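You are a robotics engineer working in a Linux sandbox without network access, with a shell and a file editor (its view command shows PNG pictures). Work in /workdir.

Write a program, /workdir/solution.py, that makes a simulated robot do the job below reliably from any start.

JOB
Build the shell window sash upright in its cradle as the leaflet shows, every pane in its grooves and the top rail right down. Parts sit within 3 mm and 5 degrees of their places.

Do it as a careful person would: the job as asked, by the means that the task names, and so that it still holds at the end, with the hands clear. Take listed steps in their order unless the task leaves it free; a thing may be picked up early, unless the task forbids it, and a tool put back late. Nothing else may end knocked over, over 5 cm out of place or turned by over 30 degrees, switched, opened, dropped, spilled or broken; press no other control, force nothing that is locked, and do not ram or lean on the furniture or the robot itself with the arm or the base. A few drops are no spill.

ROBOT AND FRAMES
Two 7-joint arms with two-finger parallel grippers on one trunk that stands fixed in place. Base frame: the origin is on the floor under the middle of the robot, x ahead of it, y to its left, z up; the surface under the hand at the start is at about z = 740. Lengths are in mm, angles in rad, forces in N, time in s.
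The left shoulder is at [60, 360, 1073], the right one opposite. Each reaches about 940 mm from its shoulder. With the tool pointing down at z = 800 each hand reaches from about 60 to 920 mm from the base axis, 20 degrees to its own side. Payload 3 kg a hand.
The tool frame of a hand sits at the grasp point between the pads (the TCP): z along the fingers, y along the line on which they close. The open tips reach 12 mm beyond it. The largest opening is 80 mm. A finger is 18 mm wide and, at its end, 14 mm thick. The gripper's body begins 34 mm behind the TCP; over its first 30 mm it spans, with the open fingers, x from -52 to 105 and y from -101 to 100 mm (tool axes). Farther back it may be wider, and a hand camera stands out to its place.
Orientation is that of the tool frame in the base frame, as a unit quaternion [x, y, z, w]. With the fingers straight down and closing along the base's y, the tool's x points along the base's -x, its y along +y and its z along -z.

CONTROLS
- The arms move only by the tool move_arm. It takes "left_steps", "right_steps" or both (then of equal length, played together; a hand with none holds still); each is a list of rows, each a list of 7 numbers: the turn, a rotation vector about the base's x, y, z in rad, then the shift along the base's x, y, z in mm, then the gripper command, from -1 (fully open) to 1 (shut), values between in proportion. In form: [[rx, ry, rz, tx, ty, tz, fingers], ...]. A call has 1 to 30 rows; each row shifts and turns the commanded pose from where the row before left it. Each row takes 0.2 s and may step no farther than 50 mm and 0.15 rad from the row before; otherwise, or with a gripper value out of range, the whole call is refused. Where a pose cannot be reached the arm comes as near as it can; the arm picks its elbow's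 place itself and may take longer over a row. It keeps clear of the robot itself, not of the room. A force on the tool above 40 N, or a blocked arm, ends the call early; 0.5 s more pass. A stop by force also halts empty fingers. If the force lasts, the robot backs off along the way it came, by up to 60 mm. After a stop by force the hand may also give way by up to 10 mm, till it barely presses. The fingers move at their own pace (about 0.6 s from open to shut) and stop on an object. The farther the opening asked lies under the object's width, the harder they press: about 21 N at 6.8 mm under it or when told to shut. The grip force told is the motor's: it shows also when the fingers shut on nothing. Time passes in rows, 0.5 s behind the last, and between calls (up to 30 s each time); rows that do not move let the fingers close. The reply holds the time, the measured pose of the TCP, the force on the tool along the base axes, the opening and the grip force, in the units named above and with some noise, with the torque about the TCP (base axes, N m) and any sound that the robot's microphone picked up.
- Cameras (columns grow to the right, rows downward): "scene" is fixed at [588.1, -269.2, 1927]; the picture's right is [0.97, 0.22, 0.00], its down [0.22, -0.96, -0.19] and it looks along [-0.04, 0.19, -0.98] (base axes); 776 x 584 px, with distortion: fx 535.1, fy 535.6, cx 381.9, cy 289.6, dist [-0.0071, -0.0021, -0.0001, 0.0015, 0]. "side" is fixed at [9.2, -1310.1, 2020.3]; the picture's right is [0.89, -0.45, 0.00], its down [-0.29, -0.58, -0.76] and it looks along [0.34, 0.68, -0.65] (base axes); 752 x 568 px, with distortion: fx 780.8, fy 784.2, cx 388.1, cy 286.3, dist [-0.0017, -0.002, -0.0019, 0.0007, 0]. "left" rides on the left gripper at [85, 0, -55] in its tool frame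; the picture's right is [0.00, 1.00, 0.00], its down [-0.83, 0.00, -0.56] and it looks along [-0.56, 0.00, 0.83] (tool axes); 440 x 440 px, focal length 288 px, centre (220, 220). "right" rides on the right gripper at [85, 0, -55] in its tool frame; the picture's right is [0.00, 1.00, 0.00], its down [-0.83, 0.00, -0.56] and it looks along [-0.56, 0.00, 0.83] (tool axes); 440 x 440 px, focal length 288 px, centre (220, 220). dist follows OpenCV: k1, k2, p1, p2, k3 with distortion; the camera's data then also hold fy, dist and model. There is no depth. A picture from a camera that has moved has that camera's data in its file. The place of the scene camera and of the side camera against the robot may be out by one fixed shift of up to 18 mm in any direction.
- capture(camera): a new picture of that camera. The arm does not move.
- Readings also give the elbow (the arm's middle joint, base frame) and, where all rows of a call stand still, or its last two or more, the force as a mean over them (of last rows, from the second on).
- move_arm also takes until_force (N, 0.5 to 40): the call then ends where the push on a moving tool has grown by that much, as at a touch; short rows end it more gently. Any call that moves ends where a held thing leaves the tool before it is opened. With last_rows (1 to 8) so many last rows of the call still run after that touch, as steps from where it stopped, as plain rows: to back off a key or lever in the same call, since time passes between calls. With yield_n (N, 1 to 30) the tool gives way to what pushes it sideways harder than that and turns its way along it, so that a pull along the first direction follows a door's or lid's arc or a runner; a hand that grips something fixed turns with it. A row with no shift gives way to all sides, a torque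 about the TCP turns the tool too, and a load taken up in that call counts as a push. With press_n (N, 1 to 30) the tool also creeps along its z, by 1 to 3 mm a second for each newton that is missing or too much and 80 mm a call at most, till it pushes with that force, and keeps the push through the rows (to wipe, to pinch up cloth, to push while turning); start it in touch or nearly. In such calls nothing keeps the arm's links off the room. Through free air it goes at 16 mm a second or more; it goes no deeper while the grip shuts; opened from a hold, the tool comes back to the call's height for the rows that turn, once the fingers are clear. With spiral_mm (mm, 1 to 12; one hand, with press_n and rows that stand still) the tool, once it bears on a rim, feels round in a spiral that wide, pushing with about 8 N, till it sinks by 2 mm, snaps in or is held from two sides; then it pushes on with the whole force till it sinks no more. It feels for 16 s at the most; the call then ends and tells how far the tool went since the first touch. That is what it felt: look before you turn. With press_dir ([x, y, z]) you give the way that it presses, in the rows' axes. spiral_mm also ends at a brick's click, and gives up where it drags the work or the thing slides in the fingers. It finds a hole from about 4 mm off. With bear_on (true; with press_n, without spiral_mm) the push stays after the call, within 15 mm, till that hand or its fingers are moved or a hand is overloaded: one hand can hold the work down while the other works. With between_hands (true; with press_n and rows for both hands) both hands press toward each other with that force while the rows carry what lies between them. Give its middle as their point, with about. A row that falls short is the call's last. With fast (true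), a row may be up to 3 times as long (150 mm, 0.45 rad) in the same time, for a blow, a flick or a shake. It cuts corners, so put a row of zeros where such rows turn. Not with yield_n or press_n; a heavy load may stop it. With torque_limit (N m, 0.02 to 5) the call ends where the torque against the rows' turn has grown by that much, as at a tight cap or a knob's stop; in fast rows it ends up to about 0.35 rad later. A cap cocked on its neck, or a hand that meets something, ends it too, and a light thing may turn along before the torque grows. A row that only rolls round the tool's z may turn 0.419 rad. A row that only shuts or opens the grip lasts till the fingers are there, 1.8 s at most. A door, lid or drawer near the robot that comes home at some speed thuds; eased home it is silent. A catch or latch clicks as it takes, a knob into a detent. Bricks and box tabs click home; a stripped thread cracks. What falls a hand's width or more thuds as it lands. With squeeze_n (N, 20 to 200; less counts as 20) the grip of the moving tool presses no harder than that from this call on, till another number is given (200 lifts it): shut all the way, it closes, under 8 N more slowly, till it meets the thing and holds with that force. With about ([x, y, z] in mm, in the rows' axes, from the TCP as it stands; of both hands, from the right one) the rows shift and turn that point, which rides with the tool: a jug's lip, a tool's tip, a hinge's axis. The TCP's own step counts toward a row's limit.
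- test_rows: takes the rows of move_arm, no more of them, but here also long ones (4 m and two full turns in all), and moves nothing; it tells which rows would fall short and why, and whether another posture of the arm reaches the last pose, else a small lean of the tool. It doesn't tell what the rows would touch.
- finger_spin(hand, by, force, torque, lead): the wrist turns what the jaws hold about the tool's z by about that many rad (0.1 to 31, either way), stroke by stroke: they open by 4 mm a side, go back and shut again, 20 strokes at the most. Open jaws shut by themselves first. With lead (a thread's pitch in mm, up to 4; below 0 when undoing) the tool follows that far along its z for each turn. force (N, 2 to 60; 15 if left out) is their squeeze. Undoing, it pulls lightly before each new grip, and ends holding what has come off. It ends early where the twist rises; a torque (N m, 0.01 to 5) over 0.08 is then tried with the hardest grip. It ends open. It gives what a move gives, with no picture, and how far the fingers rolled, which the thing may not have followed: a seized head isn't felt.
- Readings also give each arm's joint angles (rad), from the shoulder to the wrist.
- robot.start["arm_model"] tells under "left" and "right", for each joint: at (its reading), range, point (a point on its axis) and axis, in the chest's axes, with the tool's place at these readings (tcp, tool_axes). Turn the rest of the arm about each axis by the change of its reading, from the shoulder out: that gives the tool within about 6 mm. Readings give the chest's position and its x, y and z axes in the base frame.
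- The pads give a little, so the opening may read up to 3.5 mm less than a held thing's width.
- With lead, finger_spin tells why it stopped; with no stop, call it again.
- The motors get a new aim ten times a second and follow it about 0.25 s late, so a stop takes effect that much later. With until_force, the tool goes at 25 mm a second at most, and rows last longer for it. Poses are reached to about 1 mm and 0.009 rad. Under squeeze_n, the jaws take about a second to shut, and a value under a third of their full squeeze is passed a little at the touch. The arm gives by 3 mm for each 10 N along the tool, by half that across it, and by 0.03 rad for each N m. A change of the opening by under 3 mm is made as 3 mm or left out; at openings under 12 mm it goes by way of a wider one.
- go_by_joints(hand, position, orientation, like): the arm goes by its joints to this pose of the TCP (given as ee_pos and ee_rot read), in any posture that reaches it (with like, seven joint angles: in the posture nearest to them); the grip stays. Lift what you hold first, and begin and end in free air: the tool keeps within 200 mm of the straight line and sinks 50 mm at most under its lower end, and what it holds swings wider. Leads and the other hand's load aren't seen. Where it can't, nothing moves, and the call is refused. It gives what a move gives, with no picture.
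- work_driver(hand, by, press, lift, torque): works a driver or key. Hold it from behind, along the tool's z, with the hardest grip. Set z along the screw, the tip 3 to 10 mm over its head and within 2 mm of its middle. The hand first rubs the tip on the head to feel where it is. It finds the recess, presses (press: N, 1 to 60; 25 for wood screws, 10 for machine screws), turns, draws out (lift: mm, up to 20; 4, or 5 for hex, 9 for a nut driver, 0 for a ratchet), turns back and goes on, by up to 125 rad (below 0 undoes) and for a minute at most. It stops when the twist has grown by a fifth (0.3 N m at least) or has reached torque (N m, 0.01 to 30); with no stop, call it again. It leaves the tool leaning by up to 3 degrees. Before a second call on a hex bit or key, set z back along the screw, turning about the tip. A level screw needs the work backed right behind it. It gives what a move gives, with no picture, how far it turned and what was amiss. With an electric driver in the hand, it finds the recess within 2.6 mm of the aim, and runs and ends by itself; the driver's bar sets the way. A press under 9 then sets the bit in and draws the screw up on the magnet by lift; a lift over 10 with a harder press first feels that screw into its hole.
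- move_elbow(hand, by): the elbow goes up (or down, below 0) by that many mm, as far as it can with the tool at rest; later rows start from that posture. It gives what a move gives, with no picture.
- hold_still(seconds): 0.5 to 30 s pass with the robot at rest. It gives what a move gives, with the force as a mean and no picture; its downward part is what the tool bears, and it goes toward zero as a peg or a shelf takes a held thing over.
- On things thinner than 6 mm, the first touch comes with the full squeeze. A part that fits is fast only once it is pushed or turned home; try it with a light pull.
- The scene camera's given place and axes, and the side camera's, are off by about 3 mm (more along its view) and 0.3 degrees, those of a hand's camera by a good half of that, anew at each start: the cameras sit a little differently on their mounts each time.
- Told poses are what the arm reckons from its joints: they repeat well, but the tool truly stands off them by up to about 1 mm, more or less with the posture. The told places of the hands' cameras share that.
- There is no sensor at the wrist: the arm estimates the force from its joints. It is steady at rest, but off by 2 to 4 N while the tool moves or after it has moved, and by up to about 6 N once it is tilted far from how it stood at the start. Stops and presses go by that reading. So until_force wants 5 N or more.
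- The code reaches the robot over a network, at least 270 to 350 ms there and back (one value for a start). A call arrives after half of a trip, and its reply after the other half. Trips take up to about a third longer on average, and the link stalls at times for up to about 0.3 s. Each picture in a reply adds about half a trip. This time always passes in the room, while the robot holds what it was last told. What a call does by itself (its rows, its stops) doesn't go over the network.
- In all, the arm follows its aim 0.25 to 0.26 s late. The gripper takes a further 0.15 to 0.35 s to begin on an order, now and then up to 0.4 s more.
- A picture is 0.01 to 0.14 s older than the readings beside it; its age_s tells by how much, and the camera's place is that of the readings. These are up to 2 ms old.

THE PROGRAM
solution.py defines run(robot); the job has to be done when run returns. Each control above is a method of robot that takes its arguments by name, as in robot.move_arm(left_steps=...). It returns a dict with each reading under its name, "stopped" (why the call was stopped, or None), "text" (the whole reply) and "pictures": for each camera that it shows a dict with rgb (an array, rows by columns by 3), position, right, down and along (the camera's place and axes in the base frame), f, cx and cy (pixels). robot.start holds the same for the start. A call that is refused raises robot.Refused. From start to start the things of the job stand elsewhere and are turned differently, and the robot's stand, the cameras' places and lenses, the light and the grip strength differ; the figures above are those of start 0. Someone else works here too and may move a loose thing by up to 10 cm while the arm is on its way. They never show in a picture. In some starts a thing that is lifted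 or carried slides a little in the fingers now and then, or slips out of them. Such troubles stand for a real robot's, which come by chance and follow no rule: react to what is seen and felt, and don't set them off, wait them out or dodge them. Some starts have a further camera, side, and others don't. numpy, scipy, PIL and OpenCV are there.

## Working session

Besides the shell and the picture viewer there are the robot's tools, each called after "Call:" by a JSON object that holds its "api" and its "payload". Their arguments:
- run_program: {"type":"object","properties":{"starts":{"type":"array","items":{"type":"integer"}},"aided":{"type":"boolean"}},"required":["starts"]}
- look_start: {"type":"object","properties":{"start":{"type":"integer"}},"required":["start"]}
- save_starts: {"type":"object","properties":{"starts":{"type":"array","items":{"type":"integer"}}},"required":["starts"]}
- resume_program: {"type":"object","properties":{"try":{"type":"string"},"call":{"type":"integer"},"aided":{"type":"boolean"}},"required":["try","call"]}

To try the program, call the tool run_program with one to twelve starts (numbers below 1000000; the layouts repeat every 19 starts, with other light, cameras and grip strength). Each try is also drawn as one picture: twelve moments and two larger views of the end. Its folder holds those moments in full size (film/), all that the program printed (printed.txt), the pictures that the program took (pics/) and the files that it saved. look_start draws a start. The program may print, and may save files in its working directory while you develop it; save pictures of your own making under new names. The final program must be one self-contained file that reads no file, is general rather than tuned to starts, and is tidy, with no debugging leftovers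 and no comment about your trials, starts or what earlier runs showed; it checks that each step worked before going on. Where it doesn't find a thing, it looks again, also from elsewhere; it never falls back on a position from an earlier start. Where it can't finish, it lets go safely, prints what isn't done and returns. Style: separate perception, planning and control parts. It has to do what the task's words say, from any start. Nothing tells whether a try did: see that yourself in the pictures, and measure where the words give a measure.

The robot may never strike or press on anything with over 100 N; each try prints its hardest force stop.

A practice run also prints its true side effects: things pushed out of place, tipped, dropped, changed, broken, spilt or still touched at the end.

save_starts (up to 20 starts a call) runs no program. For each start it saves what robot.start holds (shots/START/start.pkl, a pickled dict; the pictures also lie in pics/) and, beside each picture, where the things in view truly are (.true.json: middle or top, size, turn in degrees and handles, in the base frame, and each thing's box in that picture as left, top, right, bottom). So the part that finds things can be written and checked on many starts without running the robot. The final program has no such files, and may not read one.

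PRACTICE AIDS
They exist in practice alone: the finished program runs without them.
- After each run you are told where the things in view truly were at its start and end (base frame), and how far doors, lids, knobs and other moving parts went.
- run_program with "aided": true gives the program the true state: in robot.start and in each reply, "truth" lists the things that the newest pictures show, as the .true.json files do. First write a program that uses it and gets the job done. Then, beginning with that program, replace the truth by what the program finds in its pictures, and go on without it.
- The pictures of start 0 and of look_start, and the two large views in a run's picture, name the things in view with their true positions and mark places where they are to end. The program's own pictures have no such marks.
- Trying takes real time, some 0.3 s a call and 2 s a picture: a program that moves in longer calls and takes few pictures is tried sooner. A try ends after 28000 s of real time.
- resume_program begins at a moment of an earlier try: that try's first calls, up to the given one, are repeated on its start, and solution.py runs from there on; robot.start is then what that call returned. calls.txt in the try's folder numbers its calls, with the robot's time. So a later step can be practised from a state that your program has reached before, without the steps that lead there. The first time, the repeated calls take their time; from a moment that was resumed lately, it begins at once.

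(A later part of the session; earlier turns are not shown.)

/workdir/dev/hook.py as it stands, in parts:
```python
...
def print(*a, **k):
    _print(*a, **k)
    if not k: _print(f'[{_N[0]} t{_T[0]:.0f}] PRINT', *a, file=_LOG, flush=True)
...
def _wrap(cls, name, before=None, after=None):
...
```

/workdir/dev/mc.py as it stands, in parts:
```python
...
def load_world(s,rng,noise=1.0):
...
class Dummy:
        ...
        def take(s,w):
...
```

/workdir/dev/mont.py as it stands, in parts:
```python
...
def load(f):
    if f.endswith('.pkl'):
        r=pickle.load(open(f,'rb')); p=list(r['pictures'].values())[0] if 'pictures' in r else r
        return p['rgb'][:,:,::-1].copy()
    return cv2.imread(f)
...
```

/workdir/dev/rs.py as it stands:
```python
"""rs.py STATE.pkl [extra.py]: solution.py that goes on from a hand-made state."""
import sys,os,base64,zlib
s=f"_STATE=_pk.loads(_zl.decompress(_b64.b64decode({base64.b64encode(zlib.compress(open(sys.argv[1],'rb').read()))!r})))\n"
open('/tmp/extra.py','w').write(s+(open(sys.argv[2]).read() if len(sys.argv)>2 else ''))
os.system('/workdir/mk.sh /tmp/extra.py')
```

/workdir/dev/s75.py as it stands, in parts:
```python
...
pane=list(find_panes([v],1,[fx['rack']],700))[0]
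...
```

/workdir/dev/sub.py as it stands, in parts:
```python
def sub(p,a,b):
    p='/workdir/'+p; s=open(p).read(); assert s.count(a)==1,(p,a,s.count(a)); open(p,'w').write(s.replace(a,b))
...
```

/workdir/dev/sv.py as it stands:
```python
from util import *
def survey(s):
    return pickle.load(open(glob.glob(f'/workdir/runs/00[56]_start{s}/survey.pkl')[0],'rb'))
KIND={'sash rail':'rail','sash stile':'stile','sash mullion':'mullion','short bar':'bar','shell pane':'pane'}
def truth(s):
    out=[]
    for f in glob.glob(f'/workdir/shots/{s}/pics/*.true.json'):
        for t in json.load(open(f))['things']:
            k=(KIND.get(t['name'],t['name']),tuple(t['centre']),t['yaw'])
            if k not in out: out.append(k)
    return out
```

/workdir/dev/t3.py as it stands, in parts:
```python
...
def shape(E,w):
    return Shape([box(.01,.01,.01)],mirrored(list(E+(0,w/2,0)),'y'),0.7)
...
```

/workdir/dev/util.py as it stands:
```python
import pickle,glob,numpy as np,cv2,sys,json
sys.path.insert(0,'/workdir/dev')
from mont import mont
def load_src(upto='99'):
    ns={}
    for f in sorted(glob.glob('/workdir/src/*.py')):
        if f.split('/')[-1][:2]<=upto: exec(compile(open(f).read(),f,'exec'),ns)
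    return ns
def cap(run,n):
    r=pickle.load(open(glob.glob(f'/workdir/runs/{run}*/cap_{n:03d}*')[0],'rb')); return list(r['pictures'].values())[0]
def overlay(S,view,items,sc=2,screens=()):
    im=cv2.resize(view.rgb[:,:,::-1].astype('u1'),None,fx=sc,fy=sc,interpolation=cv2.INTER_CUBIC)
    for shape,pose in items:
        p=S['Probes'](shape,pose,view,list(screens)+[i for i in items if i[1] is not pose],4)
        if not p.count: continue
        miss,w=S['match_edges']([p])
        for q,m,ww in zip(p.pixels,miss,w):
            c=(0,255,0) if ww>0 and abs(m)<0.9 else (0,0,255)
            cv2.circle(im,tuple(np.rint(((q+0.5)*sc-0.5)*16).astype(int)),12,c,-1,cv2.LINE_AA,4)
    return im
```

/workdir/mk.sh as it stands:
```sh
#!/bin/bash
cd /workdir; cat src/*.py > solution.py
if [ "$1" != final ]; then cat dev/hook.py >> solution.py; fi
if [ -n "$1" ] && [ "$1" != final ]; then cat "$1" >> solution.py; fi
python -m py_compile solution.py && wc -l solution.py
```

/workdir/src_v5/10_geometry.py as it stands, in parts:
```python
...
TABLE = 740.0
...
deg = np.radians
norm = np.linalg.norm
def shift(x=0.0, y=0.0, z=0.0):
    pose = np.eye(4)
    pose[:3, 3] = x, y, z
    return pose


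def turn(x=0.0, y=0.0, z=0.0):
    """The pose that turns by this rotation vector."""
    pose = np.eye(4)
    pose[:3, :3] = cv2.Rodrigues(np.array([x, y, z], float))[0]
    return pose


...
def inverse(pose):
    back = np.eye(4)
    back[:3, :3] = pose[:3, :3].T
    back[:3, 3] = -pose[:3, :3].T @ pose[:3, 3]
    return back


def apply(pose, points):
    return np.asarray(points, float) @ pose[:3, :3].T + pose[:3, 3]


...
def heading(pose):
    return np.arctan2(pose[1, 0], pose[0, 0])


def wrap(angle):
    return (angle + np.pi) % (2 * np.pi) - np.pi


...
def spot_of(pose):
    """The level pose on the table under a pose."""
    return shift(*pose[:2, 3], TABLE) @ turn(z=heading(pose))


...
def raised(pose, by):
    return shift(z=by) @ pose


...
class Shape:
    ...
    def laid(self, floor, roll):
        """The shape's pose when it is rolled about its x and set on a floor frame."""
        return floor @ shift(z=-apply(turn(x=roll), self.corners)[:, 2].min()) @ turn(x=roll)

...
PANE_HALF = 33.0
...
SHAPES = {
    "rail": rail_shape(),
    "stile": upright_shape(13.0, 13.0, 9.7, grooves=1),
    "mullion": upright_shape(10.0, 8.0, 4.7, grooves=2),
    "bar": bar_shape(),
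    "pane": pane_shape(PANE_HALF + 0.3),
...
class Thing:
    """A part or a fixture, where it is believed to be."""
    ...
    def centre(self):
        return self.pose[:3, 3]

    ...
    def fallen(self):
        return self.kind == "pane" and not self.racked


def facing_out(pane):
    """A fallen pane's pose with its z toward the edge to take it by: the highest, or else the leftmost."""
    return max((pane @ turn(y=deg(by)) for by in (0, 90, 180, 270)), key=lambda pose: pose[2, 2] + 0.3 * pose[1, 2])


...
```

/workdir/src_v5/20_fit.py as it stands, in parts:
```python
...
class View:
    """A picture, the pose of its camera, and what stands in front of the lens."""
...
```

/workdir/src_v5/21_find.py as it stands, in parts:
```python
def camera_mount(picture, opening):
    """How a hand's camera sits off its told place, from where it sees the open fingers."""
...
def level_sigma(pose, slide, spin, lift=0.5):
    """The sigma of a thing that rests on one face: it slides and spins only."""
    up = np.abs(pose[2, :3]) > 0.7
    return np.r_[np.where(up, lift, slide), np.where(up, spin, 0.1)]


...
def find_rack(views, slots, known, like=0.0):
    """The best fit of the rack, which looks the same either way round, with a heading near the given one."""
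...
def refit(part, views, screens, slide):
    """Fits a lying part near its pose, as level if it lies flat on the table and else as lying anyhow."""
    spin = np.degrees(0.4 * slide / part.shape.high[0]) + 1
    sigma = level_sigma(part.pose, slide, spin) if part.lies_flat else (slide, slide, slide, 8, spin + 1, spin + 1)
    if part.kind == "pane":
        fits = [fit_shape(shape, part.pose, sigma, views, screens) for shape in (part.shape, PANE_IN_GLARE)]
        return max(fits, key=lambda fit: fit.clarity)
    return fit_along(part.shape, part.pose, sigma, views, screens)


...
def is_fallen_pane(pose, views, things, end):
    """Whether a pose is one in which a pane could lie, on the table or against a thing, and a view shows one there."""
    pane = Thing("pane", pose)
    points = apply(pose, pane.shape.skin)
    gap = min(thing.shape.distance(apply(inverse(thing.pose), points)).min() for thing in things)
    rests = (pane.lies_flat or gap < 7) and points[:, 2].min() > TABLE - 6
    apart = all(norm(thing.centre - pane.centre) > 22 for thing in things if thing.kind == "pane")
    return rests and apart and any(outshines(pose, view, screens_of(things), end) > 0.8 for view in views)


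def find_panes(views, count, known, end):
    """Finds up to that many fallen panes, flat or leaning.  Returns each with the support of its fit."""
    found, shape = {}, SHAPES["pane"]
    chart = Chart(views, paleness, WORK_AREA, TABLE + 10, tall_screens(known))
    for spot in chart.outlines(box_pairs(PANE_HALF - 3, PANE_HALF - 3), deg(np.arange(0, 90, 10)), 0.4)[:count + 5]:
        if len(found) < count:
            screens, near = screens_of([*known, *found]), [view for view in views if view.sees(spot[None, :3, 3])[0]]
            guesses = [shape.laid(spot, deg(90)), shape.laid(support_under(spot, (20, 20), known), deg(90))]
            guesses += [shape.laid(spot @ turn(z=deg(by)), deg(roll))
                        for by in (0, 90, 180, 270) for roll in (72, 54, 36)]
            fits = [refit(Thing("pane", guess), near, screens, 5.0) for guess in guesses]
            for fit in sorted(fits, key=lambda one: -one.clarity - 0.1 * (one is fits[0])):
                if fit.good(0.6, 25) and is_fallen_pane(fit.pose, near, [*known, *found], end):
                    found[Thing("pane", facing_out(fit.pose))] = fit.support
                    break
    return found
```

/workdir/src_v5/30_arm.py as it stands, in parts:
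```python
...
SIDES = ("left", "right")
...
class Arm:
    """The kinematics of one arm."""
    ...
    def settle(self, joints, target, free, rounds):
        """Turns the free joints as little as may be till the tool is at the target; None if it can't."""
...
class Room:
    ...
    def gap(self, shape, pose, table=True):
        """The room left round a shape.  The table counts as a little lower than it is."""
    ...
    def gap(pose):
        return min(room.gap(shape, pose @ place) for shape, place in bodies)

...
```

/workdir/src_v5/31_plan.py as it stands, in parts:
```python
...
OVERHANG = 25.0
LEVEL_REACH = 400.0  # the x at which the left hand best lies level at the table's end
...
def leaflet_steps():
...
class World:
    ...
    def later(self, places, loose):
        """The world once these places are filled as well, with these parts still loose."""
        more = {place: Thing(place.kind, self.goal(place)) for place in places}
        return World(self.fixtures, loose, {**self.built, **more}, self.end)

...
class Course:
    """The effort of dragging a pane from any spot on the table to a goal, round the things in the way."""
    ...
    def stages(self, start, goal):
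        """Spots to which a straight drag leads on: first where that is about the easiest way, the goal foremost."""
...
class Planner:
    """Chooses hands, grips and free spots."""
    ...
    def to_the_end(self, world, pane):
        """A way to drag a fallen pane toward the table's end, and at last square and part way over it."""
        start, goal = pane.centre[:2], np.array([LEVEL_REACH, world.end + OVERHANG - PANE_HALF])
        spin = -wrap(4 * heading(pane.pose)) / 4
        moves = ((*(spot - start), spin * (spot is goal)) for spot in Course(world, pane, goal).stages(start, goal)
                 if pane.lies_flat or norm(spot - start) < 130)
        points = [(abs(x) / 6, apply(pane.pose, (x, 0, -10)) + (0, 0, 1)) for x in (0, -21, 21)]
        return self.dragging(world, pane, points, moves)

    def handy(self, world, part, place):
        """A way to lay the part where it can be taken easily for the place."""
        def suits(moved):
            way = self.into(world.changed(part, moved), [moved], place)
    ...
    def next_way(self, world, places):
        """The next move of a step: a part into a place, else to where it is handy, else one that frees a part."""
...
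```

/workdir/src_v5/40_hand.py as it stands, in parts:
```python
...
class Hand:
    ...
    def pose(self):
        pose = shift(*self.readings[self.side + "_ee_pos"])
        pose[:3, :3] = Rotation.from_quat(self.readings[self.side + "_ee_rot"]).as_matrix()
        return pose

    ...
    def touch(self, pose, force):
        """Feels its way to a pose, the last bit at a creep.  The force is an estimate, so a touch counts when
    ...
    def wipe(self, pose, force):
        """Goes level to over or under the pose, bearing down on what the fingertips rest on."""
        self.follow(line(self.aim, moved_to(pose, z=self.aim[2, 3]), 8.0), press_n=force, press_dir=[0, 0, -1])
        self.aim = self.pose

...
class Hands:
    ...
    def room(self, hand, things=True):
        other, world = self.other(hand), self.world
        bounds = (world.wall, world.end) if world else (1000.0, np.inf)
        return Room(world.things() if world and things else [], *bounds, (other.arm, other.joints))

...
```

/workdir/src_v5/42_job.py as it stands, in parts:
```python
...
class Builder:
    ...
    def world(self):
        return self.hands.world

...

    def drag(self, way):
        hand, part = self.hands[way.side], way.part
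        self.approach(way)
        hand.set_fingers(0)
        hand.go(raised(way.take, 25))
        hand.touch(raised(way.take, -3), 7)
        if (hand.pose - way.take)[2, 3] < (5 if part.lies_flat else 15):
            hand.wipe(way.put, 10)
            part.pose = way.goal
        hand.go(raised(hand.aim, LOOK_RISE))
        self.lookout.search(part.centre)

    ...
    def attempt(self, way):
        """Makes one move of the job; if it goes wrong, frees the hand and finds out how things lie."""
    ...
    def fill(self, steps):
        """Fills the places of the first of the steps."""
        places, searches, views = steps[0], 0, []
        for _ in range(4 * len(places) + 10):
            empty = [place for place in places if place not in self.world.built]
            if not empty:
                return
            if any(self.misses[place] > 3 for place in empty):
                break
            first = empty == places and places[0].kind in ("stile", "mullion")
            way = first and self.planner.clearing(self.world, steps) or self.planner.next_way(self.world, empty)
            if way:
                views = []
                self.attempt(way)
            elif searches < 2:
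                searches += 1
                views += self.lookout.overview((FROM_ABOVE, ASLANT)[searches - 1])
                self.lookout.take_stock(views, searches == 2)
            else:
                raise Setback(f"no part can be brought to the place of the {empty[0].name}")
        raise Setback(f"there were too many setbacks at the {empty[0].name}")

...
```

```bash
cd /workdir/dev && cat > e.py <<'EOF'
from sub import *
sub('src/10_geometry.py', '''        return self.kind == "pane" and not self.racked
''', '''        return self.kind == "pane" and not self.racked

    @property
    def perched(self):
        """Whether it is a pane that lies level on top of something."""
        return self.kind == "pane" and abs(self.pose[2, 1]) > 0.997 and self.centre[2] > TABLE + 10
''')
sub('src/21_find.py', '''    """Fits a lying part near its pose, as level if it lies flat on the table and else as lying anyhow."""
    spin = np.degrees(0.4 * slide / part.shape.high[0]) + 1
    sigma = level_sigma(part.pose, slide, spin) if part.lies_flat else (slide, slide, slide, 8, spin + 1, spin + 1)
''', '''    """Fits a lying part near its pose: as level if it lies so, and else as lying anyhow."""
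    spin, level = np.degrees(0.4 * slide / part.shape.high[0]) + 1, part.lies_flat or part.perched
    sigma = level_sigma(part.pose, slide, spin) if level else (slide, slide, slide, 8, spin + 1, spin + 1)
''')
sub('src/21_find.py', '''    rests = (pane.lies_flat or gap < 7) and points[:, 2].min() > TABLE - 6
''', '''    rests = (pane.lies_flat or -9 < gap < 7) and points[:, 2].min() > TABLE - 6
''')
sub('src/21_find.py', '''key=lambda one: -one.clarity - 0.1 * (one is fits[0])):''', '''key=lambda one: -one.clarity - 0.1 * (one in fits[:2])):''')
sub('src/31_plan.py', '''        """A way to drag a fallen pane toward the table's end, and at last square and part way over it."""
        start, goal = pane.centre[:2], np.array([LEVEL_REACH, world.end + OVERHANG - PANE_HALF])
        spin = -wrap(4 * heading(pane.pose)) / 4
        moves = ((*(spot - start), spin * (spot is goal)) for spot in Course(world, pane, goal).stages(start, goal)
                 if pane.lies_flat or norm(spot - start) < 130)
        points = [(abs(x) / 6, apply(pane.pose, (x, 0, -10)) + (0, 0, 1)) for x in (0, -21, 21)]
''', '''        """A way to drag a fallen pane toward the table's end, and at last square and part way over it.
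        On the rack it goes along the slots if it can, so as not to catch in them."""
        start, goal = pane.centre[:2], np.array([LEVEL_REACH, world.end + OVERHANG - PANE_HALF])
        spin = -wrap(4 * heading(pane.pose)) / 4
        spots = sorted(Course(world, pane, goal).stages(start, goal),
                       key=lambda spot: pane.perched and abs((spot - start) @ world.rack.pose[:2, 1]) > 15)
        moves = ((*(spot - start), spin * (spot is goal)) for spot in spots
                 if pane.lies_flat or norm(spot - start) < 130)
        above = 7 if pane.perched else 1
        points = [(abs(x) / 6, apply(pane.pose, (x, 0, -10)) + (0, 0, above)) for x in (0, -21, 21)]
''')
sub('src/42_job.py', '''    def drag(self, way):
        hand, part''', '''    def drag(self, way):
        """Slides a part with the shut fingertips; lightly if what it lies on might come along."""
        hand, part''')
sub('src/42_job.py', '''        hand.touch(raised(way.take, -3), 7)
        if (hand.pose - way.take)[2, 3] < (5 if part.lies_flat else 15):
            hand.wipe(way.put, 10)
''', '''        hand.touch(raised(way.take, -9 if part.perched else -3), 7)
        if (hand.pose - way.take)[2, 3] < (5 if part.lies_flat else 15):
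            hand.wipe(way.put, 5 if part.perched else 10)
''')
sub('src/42_job.py', '''                views = []
                self.attempt(way)''', '''                searches, views = 0, []
                self.attempt(way)''')
EOF
python e.py; python s75.py; cat > t1.py <<'EOF'
from util import *
S=load_src(); globals().update(S)
import json
start=pickle.load(open('/workdir/shots/75/start.pkl','rb'))
mounts={s:camera_mount(start['pictures'][s],start[s+'_grip_width']) for s in SIDES}
def V(n):
    d='/workdir/runs/025_start75/pics/'
    j=json.load(open(d+n+'.json')); j['rgb']=cv2.imread(d+n+'.png')[:,:,::-1].copy(); return View(j,mounts['left'],80.)
for n in ('398_left','402_left','430_left','432_left','446_left','460_left'):
    v=V(n); 
    rack=Thing('rack',shift(504.8,356.7,740)@turn(z=deg(-101.9))) if n<'460' else Thing('rack',spot_of(find_rack([v],[],[],deg(-102)).pose))
    ps=find_panes([v],1,[rack],700)
    print(n,[(p.centre.round(1),p.pose[:3,1].round(2),p.perched,s) for p,s in ps.items()])
EOF
python t1.py
```

```text
{'leaflet': array([817.8,  10.8, 740. ]), 'cradle': array([583.9,  -0.9, 740. ]), 'rack': array([503.1, 357.6, 740. ]), 'margin': array([583.9,  -0.9, 740. ])}
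end 614.4020464752242 [562.72024337 392.677508   762.38127704] [[-9.8000e-01 -0.0000e+00  2.1000e-01  5.6272e+02]
 [ 2.1000e-01 -0.0000e+00  9.8000e-01  3.9268e+02]
 [-0.0000e+00  1.0000e+00  0.0000e+00  7.6238e+02]
 [ 0.0000e+00  0.0000e+00  0.0000e+00  1.0000e+00]]
398_left [(array([560.8, 392.2, 762.4]), array([-0., -0.,  1.]), np.True_, np.float64(1.0))]
402_left [(array([561. , 392.6, 762.6]), array([-0., -0.,  1.]), np.True_, np.float64(1.0))]
430_left [(array([562.7, 392.7, 762.4]), array([-0., -0.,  1.]), np.True_, np.float64(1.0))]
432_left [(array([560.5, 392.2, 762.4]), array([ 0., -0.,  1.]), np.True_, np.float64(0.8285714285714286))]
446_left [(array([563.6, 394.5, 762.3]), array([-0., -0.,  1.]), np.True_, np.float64(1.0))]
460_left [(array([476.7, 477.7, 762.4]), array([-0., -0.,  1.]), np.True_, np.float64(1.0))]
```

```bash
cd /workdir/dev && python rs.py s75.pkl
```

```text
2398 solution.py
```

Call:
{"api": "resume_program", "payload": {"try": "025_start75", "call": 401, "aided": true}}

```text
start 75: the program ran to its end; ended at 1261 s after 73 calls; force stops 0; side effects: none; picture: runs/029_start75/film.png
truly, at the start (base frame, mm): sash rail middle [491.0, 29.0, 754.0], turned -94.0 degrees; sash rail middle [666.0, -35.0, 754.0], turned -84.0 degrees; sash stile middle [404.0, -454.0, 753.0], turned 31.0 degrees; sash mullion middle [625.0, -351.0, 748.0], turned -92.0 degrees; sash mullion middle [695.0, -329.0, 748.0], turned -76.0 degrees; sash mullion middle [814.0, -379.0, 748.0], turned -80.0 degrees; sash stile middle [527.0, -309.0, 753.0], turned -95.0 degrees; shell pane middle [427.0, 419.0, 779.0], turned -102.0 degrees; shell pane middle [409.0, 333.0, 779.0], turned -102.0 degrees; shell pane middle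 [482.0, 407.0, 779.0], turned -102.0 degrees; shell pane middle [463.0, 321.0, 779.0], turned -102.0 degrees; shell pane middle [537.0, 395.0, 779.0], turned -102.0 degrees; shell pane middle [518.0, 309.0, 779.0], turned -102.0 degrees; shell pane middle [591.0, 384.0, 779.0], turned -102.0 degrees; shell pane middle [573.0, 298.0, 779.0], turned -102.0 degrees; short bar middle [687.0, 183.0, 747.0], turned 16.0 degrees
truly, at the end (base frame, mm): sash rail middle [583.0, -1.0, 769.0], turned -90.0 degrees; sash rail middle [583.0, 0.0, 930.0], turned -90.0 degrees; sash stile middle [583.0, -158.0, 849.0], turned -155.0 degrees; sash mullion middle [583.0, 76.0, 849.0], turned 10.0 degrees; sash mullion middle [583.0, 0.0, 850.0], turned -2.0 degrees; sash mullion middle [583.0, -77.0, 850.0], turned 105.0 degrees; sash stile middle [583.0, 157.0, 849.0], turned -174.0 degrees; shell pane middle [584.0, -38.0, 885.0], turned -90.0 degrees; shell pane middle [583.0, 114.0, 812.0], turned -89.0 degrees; shell pane middle [583.0, -38.0, 812.0], turned -90.0 degrees; shell pane middle [583.0, 38.0, 812.0], turned -90.0 degrees; shell pane middle [584.0, 114.0, 885.0], turned 90.0 degrees; shell pane middle [583.0, -115.0, 812.0], turned 90.0 degrees; shell pane middle [582.0, -114.0, 885.0], turned 0.0 degrees; shell pane middle [584.0, 37.0, 885.0], turned 90.0 degrees; short bar middle [583.0, -39.0, 849.0], turned 90.0 degrees
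the rail slipped out of the left hand
The sash is built.
```

```bash
cd /workdir && d=$(ls -d runs/*_start75 | tail -1); echo $d; grep -v 'until_force' $d/log.txt | cut -c1-200
```

```text
runs/029_start75
[401 t0]  fit camera_mount sash v1 0.00/0.00/0.00/0 [0. 0. 0.] [0. 0. 0.] 
[401 t0]  fit camera_mount sash v1 0.00/0.00/0.00/0 [0. 0. 0.] [0. 0. 0.] 
[401 t0] == drag pane to [473.9 479.1 740. ] left from [562.7 392.7 762.4] tilt 0 cost 0.0 lift 0.0 open 30 cpu 6 wall 7
[403 t1088]  fit find_again pane v1 0.63/0.99/0.55/174 [-0.6 -0.8  0.4] [ 0.  -0.  -0.1]  truth-fit [-2.2  0.1  2.2]
[403 t1088]  fit find_again sash v1 0.00/0.00/0.00/0 [0. 0. 0.] [0. 0. 0.] 
[404 t1090]  fingers 0.0 25.5
[406 t1095]  feel 7 [0.2 0.1 4.6] [-0.1 -0.1 -0.2] F [0.3, 0.7, 0.0]
[407 t1096]  feel 7 [0.3 0.3 4.6] [ 0.1  0.  -0.2] F [-0.1, 0.1, 2.7]
[411 t1104]  fit check_rack sash v1 0.65/0.84/0.55/255 [-0.5 -0.7 -0.7] [ 0.1  0.  -0.2] 
[413 t1108]  fit inspect pane v1 1.00/0.98/0.90/115 [-1.2  1.   4.5] [-2.7 -1.9  0.1]  truth-fit [-1.5 -0.1  0.3]
[413 t1108]  fit inspect sash v1 0.99/0.98/0.90/110 [ 0.7  0.7 -0.5] [-3.4 -0.8 -0.3] 
[413 t1108] stock rack[505. 357. 740.] rail[409.  34. 754.] missing []
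[413 t1108] == drag pane to [413.9 539.1 740. ] left from [482.5 479.1 753.7] tilt 0 cost 0.0 lift 0.0 open 30 cpu 10 wall 76
[415 t1113]  fit find_again pane v1 0.99/0.99/0.90/178 [-0.6  0.1  1.3] [-0.6  1.  -0.3]  truth-fit [-0.9 -0.2 -1.1]
[415 t1113]  fit find_again sash v1 0.99/0.99/0.89/176 [ 1.6 -0.2 -2.4] [-0.8  1.2 -0.4] 
[416 t1115]  fingers 0.0 22.6
[418 t1119]  feel 7 [ 0.6 -0.5  7.4] [ 0.2  0.3 -0.1] F [0.6, 3.1, 0.6]
[419 t1120]  feel 7 [ 0.5 -0.4  7.3] [ 0.2  0.3 -0.1] F [1.4, 2.2, 2.3]
[423 t1127]  fit check_rack sash v1 0.71/0.66/0.56/309 [ 1.2 -0.5 -0.6] [0.1 0.1 0.2] 
[425 t1132]  fit inspect pane v1 1.00/0.99/0.91/137 [-0.4  0.2  0.3] [ 0.  -0.  -0.1]  truth-fit [-0.7 -1.   0.5]
[425 t1132]  fit inspect sash v1 0.50/0.91/0.45/136 [ 0.5  0.7 -0.1] [-0.   0.  -0.2] 
[425 t1132] stock rack[506. 356. 740.] rail[409.  34. 754.] missing []
[425 t1132] == drag pane to [400.  606.4 740. ] left from [440.7 520.  740.5] tilt 0 cost 0.0 lift 0.0 open 30 cpu 14 wall 118
[427 t1138]  fit find_again pane v1 1.00/0.99/0.91/180 [ 0.1 -0.2  0.6] [-0. -0. -0.]  truth-fit [-0.8 -0.8 -0.1]
[427 t1138]  fit find_again sash v1 0.50/0.96/0.45/176 [ 1.2 -0.9 -0.2] [-0.  0. -0.] 
[428 t1140]  fingers 0.0 24.0
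[430 t1144]  feel 7 [0.  0.2 2.4] [-0.1 -0.1  0.2] F [1.0, 0.2, -0.7]
[431 t1146]  feel 7 [ 0.4 -0.   2.2] [ 0.3  0.3 -0.4] F [0.4, -0.6, 3.7]
[435 t1153]  fit check_rack sash v1 0.80/0.88/0.53/166 [-0.1 -0.4 -0. ] [0. 0. 0.] 
[435 t1153] stock rack[506. 356. 740.] rail[409.  34. 754.] missing []
[435 t1153] == upper pane 4 left from [402.  604.5 740.1] tilt 90 cost 4.3 lift 0.0 open 26 cpu 15 wall 154
[438 t1162]  feel 9 [-0.5 -0.2 -1.5] [ 0.1  0.2 -0. ] F [3.1, -1.5, -0.2]
[439 t1163]  fingers 0.9 33.1
[443 t1177]  fit align_view sash v1 0.77/0.85/0.48/1312 [-0.7  0.6  0.5] [-0.1 -0.1  0.1] 
[443 t1177]  watch (array([ 284.7, -115.7, 1048.9]), np.float64(0.0))
[444 t1177]  fit align_view sash v1 0.79/0.86/0.50/494 [-0.2 -0.1  0.2] [-0.   0.   0.2] 
[444 t1177]  fit fit_held pane v1 0.87/0.89/0.59/93 [-0.1  0.8 -0.3] [0. 0. 0.]  truth-fit [-2.2  0.2  0.3]
[444 t1177]  fit fit_held pane v1 0.87/0.89/0.59/93 [-0.1  0.8 -0.3] [ 0.  0. -0.]  truth-fit [-2.2  0.1  0.3]
[444 t1177]  fit fit_held pane v1 0.88/0.89/0.60/93 [-0.1  0.   0. ] [ 0.  0. -0.]  truth-fit [-2.2  0.1  0.3]
[445 t1184]  feel 12 [0.2 0.3 0.1] [ 0.   0.1 -0. ] F [0.7, 2.8, 1.9]
[448 t1187]  fit align_view sash v1 0.74/0.84/0.45/1314 [-0.8  0.6  0.6] [-0.1 -0.1  0.1] 
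[448 t1187]  height upper pane 4 0.0
[448 t1187] == top rail left from [409.  34. 754.] tilt 0 cost 0.0 lift 0.0 open 52 cpu 17 wall 285
[451 t1197]  fit find_again rail v1 1.00/0.97/0.86/548 [0.8 0.1 0.4] [-0.   0.   0.2]  truth-fit [-0.8 -0.1 -0.4]
[453 t1202]  feel 9 [-0.3  0.  -0.2] [ 0.2 -0.  -0.2] F [1.4, -0.6, -0.2]
[454 t1204]  fingers 26.1 33.3
[455 t1205] move_arm {} stopped in row 3 (left hand): the held thing left the tool; the commanded pose is now the measured one
[455 t1205] PRINT the rail slipped out of the left hand
[457 t1209]  fit check_rack sash v1 0.98/0.98/0.64/103 [-0.6  3.1  0.1] [-0.1  0.  -0.1] 
[457 t1209] stock rack[506. 359. 740.] rail[411.  35. 754.] missing []
[457 t1209] == top rail right from [411.4  34.9 754. ] tilt 0 cost 0.0 lift 0.0 open 52 cpu 22 wall 333
[461 t1226]  fit find_again rail v1 1.00/0.97/0.87/548 [-1.6  0.1  0.4] [ 0. -0.  0.]  truth-fit [ 0.2 -0.  -0.4]
[463 t1231]  feel 9 [ 0.1  0.2 -0.3] [ 0.  -0.2 -0.1] F [-0.3, -0.1, 0.4]
[464 t1233]  fingers 26.1 33.2
[467 t1242]  fit align_view sash v1 0.78/0.89/0.47/1452 [0.  0.6 0.6] [-0.  -0.   0.1] 
[467 t1242]  watch (array([ 273.8,   -0.4, 1029.8]), np.float64(0.0))
[468 t1242]  fit align_view sash v1 0.00/0.00/0.00/0 [0. 0. 0.] [0. 0. 0.] 
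[468 t1242]  fit fit_held rail v1 0.96/0.96/0.63/161 [ 0.6 -0.7 -0.6] [-0.2 -0.  -0. ]  truth-fit [ 0.1  0.  -0.3]
[468 t1242]  fit fit_held rail v1 0.96/0.96/0.63/162 [ 0.6 -0.9 -0.6] [-0.2 -0.  -0. ]  truth-fit [ 0.1  0.2 -0.3]
[468 t1242]  fit fit_held rail v1 0.96/0.96/0.63/160 [ 0.4  0.  -0.1] [ 0. -0. -0.]  truth-fit [-0.3  0.2 -0.2]
[469 t1247]  feel 12 [0.3 0.2 2. ] [ 0.   0.1 -0. ] F [-1.2, -0.4, 2.3]
[472 t1250]  fit align_view sash v1 0.82/0.92/0.50/1594 [0.  0.7 0.6] [-0.   0.   0.1] 
[472 t1250]  fit height_by_edges rail v1 0.85/0.85/0.57/380 [0.1 0.1 0.1] [ 0. -0.  0.]  truth-fit [-1.   0.9  0.1]
[472 t1250]  height top rail 0.2
[474 t1261] PRINT The sash is built.
[474 t1261] end wall 444
```

```bash
cd /workdir/dev && cat > e.py <<'EOF'
from sub import *
sub('src/21_find.py', '''    spin, level = np.degrees(0.4 * slide / part.shape.high[0]) + 1, part.lies_flat or part.perched
    sigma = level_sigma(part.pose, slide, spin) if level else (slide, slide, slide, 8, spin + 1, spin + 1)
''', '''    spin = np.degrees(0.4 * slide / part.shape.high[0]) + 1
    sigma = (slide, slide, slide, 8, spin + 1, spin + 1)
    if part.lies_flat or part.perched:
        sigma = level_sigma(part.pose, slide, spin, 1.5 if part.perched else 0.5)
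''')
sub('src/31_plan.py', 'above = 7 if pane.perched else 1', 'above = 8 if pane.perched else 1')
sub('src/42_job.py', '-9 if part.perched else -3', '-10 if part.perched else -3')
EOF
python e.py; cat mc.py; cat mcs.sh
```

```text
"""Kinematic stand-in: real planning/control, perception replaced by belief."""
from sv import *
import time, traceback, os
import util
def load_dir(d):
    ns={}
    for f in sorted(glob.glob(d+'/*.py')): exec(compile(open(f).read(),f,'exec'),ns)
    return ns
S=load_dir(os.environ.get('SRC','/workdir/src')); globals().update({k:v for k,v in S.items() if k not in('run','__name__')})
np.set_printoptions(precision=0,suppress=True,linewidth=200)
OLD=np.array([70.0]*4+[66.0]*2+[64.0]*3+[50.0]*2+[57.0]*3)
def load_world(s,rng,noise=1.0):
    fx,W=pickle.load(open(f'/workdir/dev/world_{s}.pkl','rb')); fx={k:Thing(k,spot_of(v)) for k,v in fx.items()}
    loose=[Thing(k,shift(*c)@turn(z=deg(y))) for k,c,y in truth(s) if k in('rail','stile','mullion')]
    loose+=[Thing(k,raised(spot_of(p),7)) for k,p in W if k=='bar']
    if s==5: loose.append(Thing('bar',shift(745,-187,747)@turn(z=deg(17))))
    g=rng.normal(size=3)*(1.5,1.5,0.7)*noise
    for t in list(fx.values())+loose:
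        z=(g[2]+0.3*rng.normal())*(t in loose)
        t.pose=shift(*(g[:2]+0.6*noise*rng.normal(size=2)),z)@t.pose@turn(z=deg(0.25*noise*rng.normal()))
    fx['margin']=Thing('margin',fx['cradle'].pose)
    loose+=[Thing('pane',fx['rack'].pose@r) for r in RACK_SLOTS]
    return World(fx,loose)
class Robot:
    class Refused(Exception): pass
    def __init__(s,st):
        s.start=st; s.arms={h:Arm(st,h) for h in SIDES}; s.j={h:np.array(st[h+'_joint angles']) for h in SIDES}
        s.pose={h:s.arms[h].forward(s.j[h])[0] for h in SIDES}; s.w={h:80. for h in SIDES}; s.thing={h:0. for h in SIDES}; s.rows=0; s.start={**st,**s.read()}
        s.slip=None; s.next=0.
    def read(s,text=''):
        r=dict(stopped=None,text=text)
        for h in SIDES:
            r[h+'_ee_pos']=s.pose[h][:3,3].tolist(); r[h+'_ee_rot']=Rotation.from_matrix(s.pose[h][:3,:3]).as_quat().tolist(); r[h+'_joint angles']=s.j[h].tolist(); r[h+'_grip_width']=s.w[h]
        return r
    def move_arm(s,**k):
        h='left' if 'left_steps' in k else 'right'; o=other_side(h); arm=s.arms[h]; bo=s.arms[o].balls(s.j[o])[-14:]
        for row in k[h+'_steps']:
            s.rows+=1
            assert norm(row[:3])<=0.15 and norm(row[3:6])<=50,row
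            p=moved_to(turn(*row[:3])@s.pose[h],*(s.pose[h][:3,3]+row[3:6]))
            j=arm.settle(s.j[h],p,slice(None),10)
            if j is None or (np.minimum(j-arm.low,arm.high-j)[[0,1,2,4,5,6]].min()<0) : return s.read('out of reach (joints)')
            g=hand_shape(80).distance(apply(inverse(p),bo))-OLD
            if g[0]<34 or g.min()<3: return s.read('out of reach (meet)')
            s.j[h],s.pose[h]=j,p
            op=40*(1-row[6])
            if op>s.thing[h]+3: s.thing[h]=0.
            if op==0 and s.next: s.thing[h]=s.next
            s.w[h]=max(op,s.thing[h])
        if s.slip and s.slip[0]==h: s.slip[1](); s.slip=None; s.thing[h]=s.w[h]=0.
        return s.read()
    def go_by_joints(s,hand,position,like,orientation): s.j[hand]=np.array(like); return s.read()
    def move_elbow(s,hand,by): return s.read()
class Dummy:
    def __init__(s): s.screens=[]
def trial(lay,seed,moves=0.07,slips=0.06,verbose=False):
    rng=np.random.default_rng([lay,seed]); st=pickle.load(open(f'/workdir/shots/{lay}/start.pkl','rb')); robot=Robot(st); world=load_world(lay,rng); hidden=[]; out=[]; t0=time.time()
    def say(*a):
        out.append(' '.join(map(str,a)))
        if verbose: print(f'{time.time()-t0:.0f}s',out[-1],flush=True)
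    S['camera_mount']=lambda *a:np.eye(4); S['print']=lambda *a:say('['+' '.join(map(str,a))+']')
    Hand.look=lambda s:Dummy(); Lookout.align=lambda s,v:True; Lookout.check_rack=lambda s,v:None
    def snap():
        if hasattr(World,'settle'): world.settle()
    def survey(s): s.overview(FROM_ABOVE); s.hands.world=world; snap()
    def stock(s,views,heaped=False): world.loose+=hidden; hidden.clear(); snap()
    def free(part,pose,but=()):
        t=Thing(part.kind,pose); c=apply(pose,t.shape.corners)
        return world.room([part,world.fixtures['margin'],*but]).gap(t.shape,pose,table=False)>3 and c[:,0].min()>255 and c[:,1].min()>world.cradle.centre[1]-620 and c[:,1].max()<world.cradle.centre[1]+600
    def again(s,hand,part):
        if rng.random()<(0 if part.racked else moves):
            th=world.rack if part.racked else part
            for _ in range(30):
                a=rng.uniform(0,7); d=rng.uniform(40,100); pose=slid(th,(d*np.cos(a),d*np.sin(a),deg(rng.normal()*5)))@th.pose
                if free(th,pose,world.panes if part.racked else ()):
                    say(f'MOVED{th.kind}{pose[:2,3]}')
                    if part.racked: world.move_rack(pose)
                    else: world.loose.remove(part); part.pose=pose; hidden.append(part)
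                    return False
        return True
    def held(s,hand,place,attempt):
        if s.watch(s.hands.other(hand),place,22*(attempt%3==2)) is None: say('NOWATCH')
        return hand.in_hand
    def height(s,hand,place):
        if (hand.pose@CAMERA_IN_TOOL)[2,2]>-0.65 or s.watch(hand,place,0) or s.watch(hand,place,22): return 0.
        say('NOHEIGHT')
    Lookout.survey,Lookout.take_stock,Lookout.find_again,Lookout.locate_held,Lookout.height=survey,stock,again,held,height
    class B(Builder):
        def attempt(s,w):
            t=np.degrees(np.arccos(min(1,-w.take[2,2])))
            if verbose or not w.place: say(f"{w.place.name if w.place else ('DRAG' if w.drags else '>')+w.part.kind+str(w.part.centre[:2])+str(w.goal[:2,3])}:{w.side[0]}{t:.0f}c{w.cost-w.lift/4:.0f}")
            Builder.attempt(s,w)
        def take(s,w):
            robot.next=max(w.width,1.0)
            try: Builder.take(s,w)
            finally: robot.next=0.
            p=w.part
            if p.kind!='pane' and rng.random()<slips:
                for _ in range(30):
                    pose=slid(p,(*rng.normal(size=2)*25,deg(rng.normal()*15)))@p.flat
                    if rng.random()<0.3 and p.kind!='rail': pose=p.shape.laid(spot_of(pose),deg(90))
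                    if free(p,pose):
                        def drop(): hidden.append(Thing(p.kind,pose)); say(f'SLIP{p.kind}{pose[:2,3]}{"side" if abs(pose[2,2])<.5 else ""}')
                        robot.slip=(w.side,drop); break
    b=B(robot); trial.b=b
    try:
        try: b.build()
        except Setback as e: say('GIVEUP',e)
        b.withdraw()
    except Exception: say('CRASH',traceback.format_exc()[-700:])
    ok=not b.undone()
    print('ok  ' if ok else 'FAIL',lay,seed,f'{time.time()-t0:.0f}s rows{robot.rows}',' '.join(out) if not verbose else '','' if all(h.parked for h in b.hands) else 'UNPARKED',flush=True)
    return ok
if __name__=='__main__':
    if sys.argv[1]=='v': trial(int(sys.argv[2]),int(sys.argv[3]),verbose=True)
    else:
        for seed in map(int,sys.argv[1:]):
            for lay in range(19): trial(lay,seed)
#!/bin/bash
cat "$@" | sed -E 's/ +/ /g; s/\. / /g; s/\.\]/]/g; s/\[ /[/g; s/\[[a-z ]*(slipped|was not where)[a-z ]*\] ?//g' | awk '/^ok/ && !/\[[a-z]|NO|UNP/ {n++; t+=$4; if($4+0>90) print "slow",$2,$3,$4; next} {print} END{print n" clean, mean "t/n"s"}' | cut -c1-${W:-700}
```

```bash
cd /workdir/dev && cat > t3.py <<'EOF'
from mc import *
for lay in range(19):
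    rng=np.random.default_rng(lay); st=pickle.load(open(f'/workdir/shots/{lay}/start.pkl','rb')); out=[]
    pl=Planner({h:Arm(st,h) for h in SIDES}); steps=leaflet_steps()
    for k in range(3):
        w=load_world(lay,rng); c=w.cradle.centre; w.end=c[1]+615
        rail=Thing('rail',SHAPES['rail'].laid(shift(c[0]-175,c[1]+30,TABLE)@turn(z=deg(90)),0))
        keep=[rail] if w.room(w.loose).gap(rail.shape,rail.pose,table=False)>5 else []
        pane=Thing('pane',facing_out(w.rack.pose@shift(rng.uniform(-70,70),rng.uniform(-85,85),22.4)@turn(z=deg(rng.normal()*15))@turn(x=np.pi/2)))
        w=w.later([p for s in steps[:-1] for p in s][:-1],keep+[pane]); txt=''
        for n in range(9):
            way=pl.next_way(w,steps[5][-1:])
            if way is None: txt+=' NONE'; break
            if way.place: txt+=' in'; break
            d=(way.goal[:3,3]-pane.centre)[:2]; loc=d@w.rack.pose[:2,:2]
            txt+=f" {'P' if pane.perched else 'f'}{way.side[0]}{np.degrees(np.arccos(min(1,-way.take[2,2]))):.0f}({loc[0]:.0f},{loc[1]:.0f})"
            loc=apply(inverse(w.rack.pose),way.goal[:3,3]); over=np.abs(loc[:2])-(91,106.5)
            pane.pose=way.goal
            if over.max()<0: pane.pose=raised(way.goal,22.4)
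            elif over.max()<36:
                ax=over.argmax(); loc[ax]=np.sign(loc[ax])*((91,106.5)[ax]+22); loc[2]=14
                pane.pose=w.rack.pose@shift(*loc)@turn(z=np.pi/2*ax+np.pi*(loc[ax]<0))@turn(y=deg(24))@turn(x=np.pi/2)
            w.settle()
        out.append(txt)
    print(lay,w.rack.centre[:2].round(),'|'.join(out),flush=True)
EOF
time python t3.py
```

```text
0 [521. 352.]  Pl0(94,-6) Pl0(66,12) fl0(96,61) fl0(68,-8) in| Pl0(54,11) Pl0(112,60) fl0(106,15) in| Pl0(101,-13) Pl0(124,-5) fl0(68,-8) in
1 [586. 413.]  Pl0(63,106) Pl0(94,9) fl0(92,74) fl0(73,18) in| Pl0(71,91) fl0(97,68) fl0(66,-13) in| Pl0(34,109) fl0(99,68) fl0(67,-9) in
2 [670. 345.]  Pl0(105,14) Pl0(15,123) Pl0(116,52) fl0(145,24) in| Pl0(128,13) fl0(70,102) fl0(155,53) in| Pl15(68,-1) Pl0(116,52) fl0(119,52) fl0(107,8) in
3 [587. 386.]  Pl0(105,5) Pl0(98,82) fl0(131,34) in| Pl0(47,114) fl0(77,80) fl0(98,2) in| Pl0(110,-3) Pl0(98,81) fl0(101,36) in
4 [622. 307.]  Pl0(98,64) Pl0(96,84) fl0(133,82) in| Pl0(49,9) Pl0(96,83) fl0(164,84) in| Pl0(113,13) fl0(101,143) fl0(67,1) in
5 [538. 209.]  Pl0(27,112) fl0(86,103) in| Pl0(54,13) Pr0(28,124) fl25(76,62) in| Pl0(95,4) Pl0(29,124) fl0(60,87) in
6 [522. 266.]  Pl0(52,10) Pl15(49,118) fl15(68,12) in| Pl0(100,15) Pl0(49,118) Pl0(32,78) fl0(57,38) in| Pl0(63,112) fl0(101,74) in
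7 [606. 273.]  Pl0(-7,115) fl0(48,107) fl0(42,61) in| Pl0(-20,109) fl0(33,106) fl0(41,62) in| Pl0(18,14) Pl0(33,123) Pl0(33,123) fl0(80,116) in
8 [467. 252.]  Pl0(97,13) Pl0(59,12) fl0(62,106) fl0(63,26) in| Pl0(52,4) fl0(62,106) fl0(63,29) in| Pl15(103,7) fl0(92,33) in
9 [525. 424.]  Pl0(113,-1) Pl0(71,106) fl0(65,15) in| Pl0(102,-7) fl0(28,100) fl0(65,14) in| Pl0(92,-2) Pl0(70,106) fl0(93,80) in
10 [742. 269.]  Pl0(-60,114) Pl0(30,120) fl0(150,180) fl25(67,0) in| Pl0(-58,107) Pl0(60,90) fl0(90,91) fl0(158,121) in| Pl0(40,116) fl0(151,149) fl25(67,0) in
11 [608. 296.]  Pl15(59,96) Pl0(85,95) fl0(70,95) fl0(66,17) in| Pl0(90,88) fl0(69,95) fl0(66,16) in| Pl0(89,92) fl0(87,76) fl0(66,17) in
12 [739. 413.]  Pl15(126,4) Pl0(107,12) fl0(135,133) fl0(61,-29) in| Pl0(73,8) fl0(179,279) fl0(61,-28) in| Pl0(93,10) fl0(151,226) fl0(61,-28) in
13 [572. 431.]  Pl0(80,12) fl0(84,97) fl0(80,14) in| Pl0(126,5) Pl0(67,3) fl0(145,13) in| Pl0(57,15) Pl0(119,46) fl0(67,-14) in
14 [610. 318.]  Pl0(29,107) Pl0(40,121) fl0(71,74) in| Pl0(80,97) fl0(54,106) fl0(44,61) in| Pl0(64,13) Pl0(39,121) fl0(71,140) in
Still running in the background as job /tmp/bash_jobs.1000/3468698097da (pid 5458).
```

```bash
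cd /workdir/dev && sleep 45; tail -6 /tmp/bash_jobs.1000/3468698097da/stdout; cat > x2.py <<'EOF'
_stages = Course.stages
_W = [None]
def _across(s, start, goal):
    spots = _stages(s, start, goal); w = _W[0]
    if np.all(np.abs(apply(inverse(w.rack.pose), (*start, 740))[:2]) < (91, 106)):
        return [start - 125 * w.rack.pose[:2, 1] + 5 * w.rack.pose[:2, 0]]
    return spots
Course.stages = _across
_wrap(Builder, 'fill', lambda s, *a: _W.__setitem__(0, s.world))
_STOP = 'upper pane'
EOF
python rs.py s75.pkl x2.py
```

```text
11 [608. 296.]  Pl15(59,96) Pl0(85,95) fl0(70,95) fl0(66,17) in| Pl0(90,88) fl0(69,95) fl0(66,16) in| Pl0(89,92) fl0(87,76) fl0(66,17) in
12 [739. 413.]  Pl15(126,4) Pl0(107,12) fl0(135,133) fl0(61,-29) in| Pl0(73,8) fl0(179,279) fl0(61,-28) in| Pl0(93,10) fl0(151,226) fl0(61,-28) in
13 [572. 431.]  Pl0(80,12) fl0(84,97) fl0(80,14) in| Pl0(126,5) Pl0(67,3) fl0(145,13) in| Pl0(57,15) Pl0(119,46) fl0(67,-14) in
14 [610. 318.]  Pl0(29,107) Pl0(40,121) fl0(71,74) in| Pl0(80,97) fl0(54,106) fl0(44,61) in| Pl0(64,13) Pl0(39,121) fl0(71,140) in
15 [595. 380.]  Pl0(80,87) Pl0(84,96) fl0(93,79) in| Pl0(61,105) Pl0(83,96) fl0(64,39) in| Pl0(81,92) fl0(93,82) in
16 [609. 234.]  Pl0(56,115) fl0(5,114) fl0(67,76) in| Pl0(60,99) fl0(5,115) fl0(67,77) in| Pl0(53,-3) Pl0(30,124) Pl0(30,124) fl0(60,146) in
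2410 solution.py
```

Call:
{"api": "resume_program", "payload": {"try": "025_start75", "call": 401, "aided": true}}

```text
start 75: the program ran to its end; ended at 1175 s after 43 calls; force stops 0; side effects: none; picture: runs/030_start75/film.png
truly, at the start (base frame, mm): sash rail middle [491.0, 29.0, 754.0], turned -94.0 degrees; sash rail middle [666.0, -35.0, 754.0], turned -84.0 degrees; sash stile middle [404.0, -454.0, 753.0], turned 31.0 degrees; sash mullion middle [625.0, -351.0, 748.0], turned -92.0 degrees; sash mullion middle [695.0, -329.0, 748.0], turned -76.0 degrees; sash mullion middle [814.0, -379.0, 748.0], turned -80.0 degrees; sash stile middle [527.0, -309.0, 753.0], turned -95.0 degrees; shell pane middle [427.0, 419.0, 779.0], turned -102.0 degrees; shell pane middle [409.0, 333.0, 779.0], turned -102.0 degrees; shell pane middle [482.0, 407.0, 779.0], turned -102.0 degrees; shell pane middle [463.0, 321.0, 779.0], turned -102.0 degrees; shell pane middle [537.0, 395.0, 779.0], turned -102.0 degrees; shell pane middle [518.0, 309.0, 779.0], turned -102.0 degrees; shell pane middle [591.0, 384.0, 779.0], turned -102.0 degrees; shell pane middle [573.0, 298.0, 779.0], turned -102.0 degrees; short bar middle [687.0, 183.0, 747.0], turned 16.0 degrees
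truly, at the end (base frame, mm): sash rail middle [583.0, -1.0, 769.0], turned -90.0 degrees; sash rail middle [409.0, 34.0, 754.0], turned -90.0 degrees; sash stile middle [583.0, -158.0, 849.0], turned -88.0 degrees; sash mullion middle [583.0, 76.0, 849.0], turned -95.0 degrees; sash mullion middle [583.0, 0.0, 849.0], turned 14.0 degrees; sash mullion middle [583.0, -77.0, 849.0], turned 12.0 degrees; sash stile middle [583.0, 157.0, 849.0], turned 94.0 degrees; shell pane middle [584.0, -38.0, 885.0], turned -90.0 degrees; shell pane middle [583.0, 114.0, 812.0], turned -89.0 degrees; shell pane middle [582.0, -38.0, 812.0], turned -90.0 degrees; shell pane middle [583.0, 38.0, 812.0], turned -90.0 degrees; shell pane middle [583.0, 114.0, 885.0], turned 91.0 degrees; shell pane middle [583.0, -115.0, 812.0], turned 90.0 degrees; shell pane middle [451.0, 412.0, 765.0], turned -104.0 degrees; shell pane middle [584.0, 37.0, 885.0], turned 90.0 degrees; short bar middle [583.0, -39.0, 849.0], turned 90.0 degrees
Giving up: no part can be brought to the place of the upper pane 4
Not done: upper pane 4, top rail
```

```bash
cd /workdir && d=$(ls -d runs/*_start75 | tail -1); echo $d; grep -v 'until_force\| sash v1' $d/log.txt | cut -c1-200
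```

```text
runs/030_start75
[401 t0] == drag pane to [439.4 413.6 740. ] left from [562.7 392.7 762.4] tilt 0 cost 0.0 lift 0.0 open 30 cpu 5 wall 6
[403 t1088]  fit find_again pane v1 1.00/0.99/0.89/174 [-1.3 -0.6  2.6] [-0.  -0.  -0.1]  truth-fit [-1.4 -0.1  0. ]
[404 t1090]  fingers 0.0 25.5
[406 t1094]  feel 7 [0.3 0.8 2.5] [-0.3 -0.1 -0.2] F [1.0, 0.6, -0.7]
[407 t1096]  feel 7 [-0.1 -1.   2.6] [0.1 0.3 0.3] F [1.1, 0.8, -0.3]
[411 t1104] stock rack[505. 357. 740.] rail[410.  34. 754.] missing []
[427 t1135] stock rack[505. 357. 740.] rail[409.  34. 754.] missing []
[442 t1166] stock rack[503. 358. 740.] rail[410.  35. 754.] missing []
[442 t1166] SETBACK no part can be brought to the place of the upper pane 4
[442 t1166] PRINT Giving up: no part can be brought to the place of the upper pane 4
[444 t1175] PRINT Not done: upper pane 4, top rail
[444 t1175] end wall 227
```

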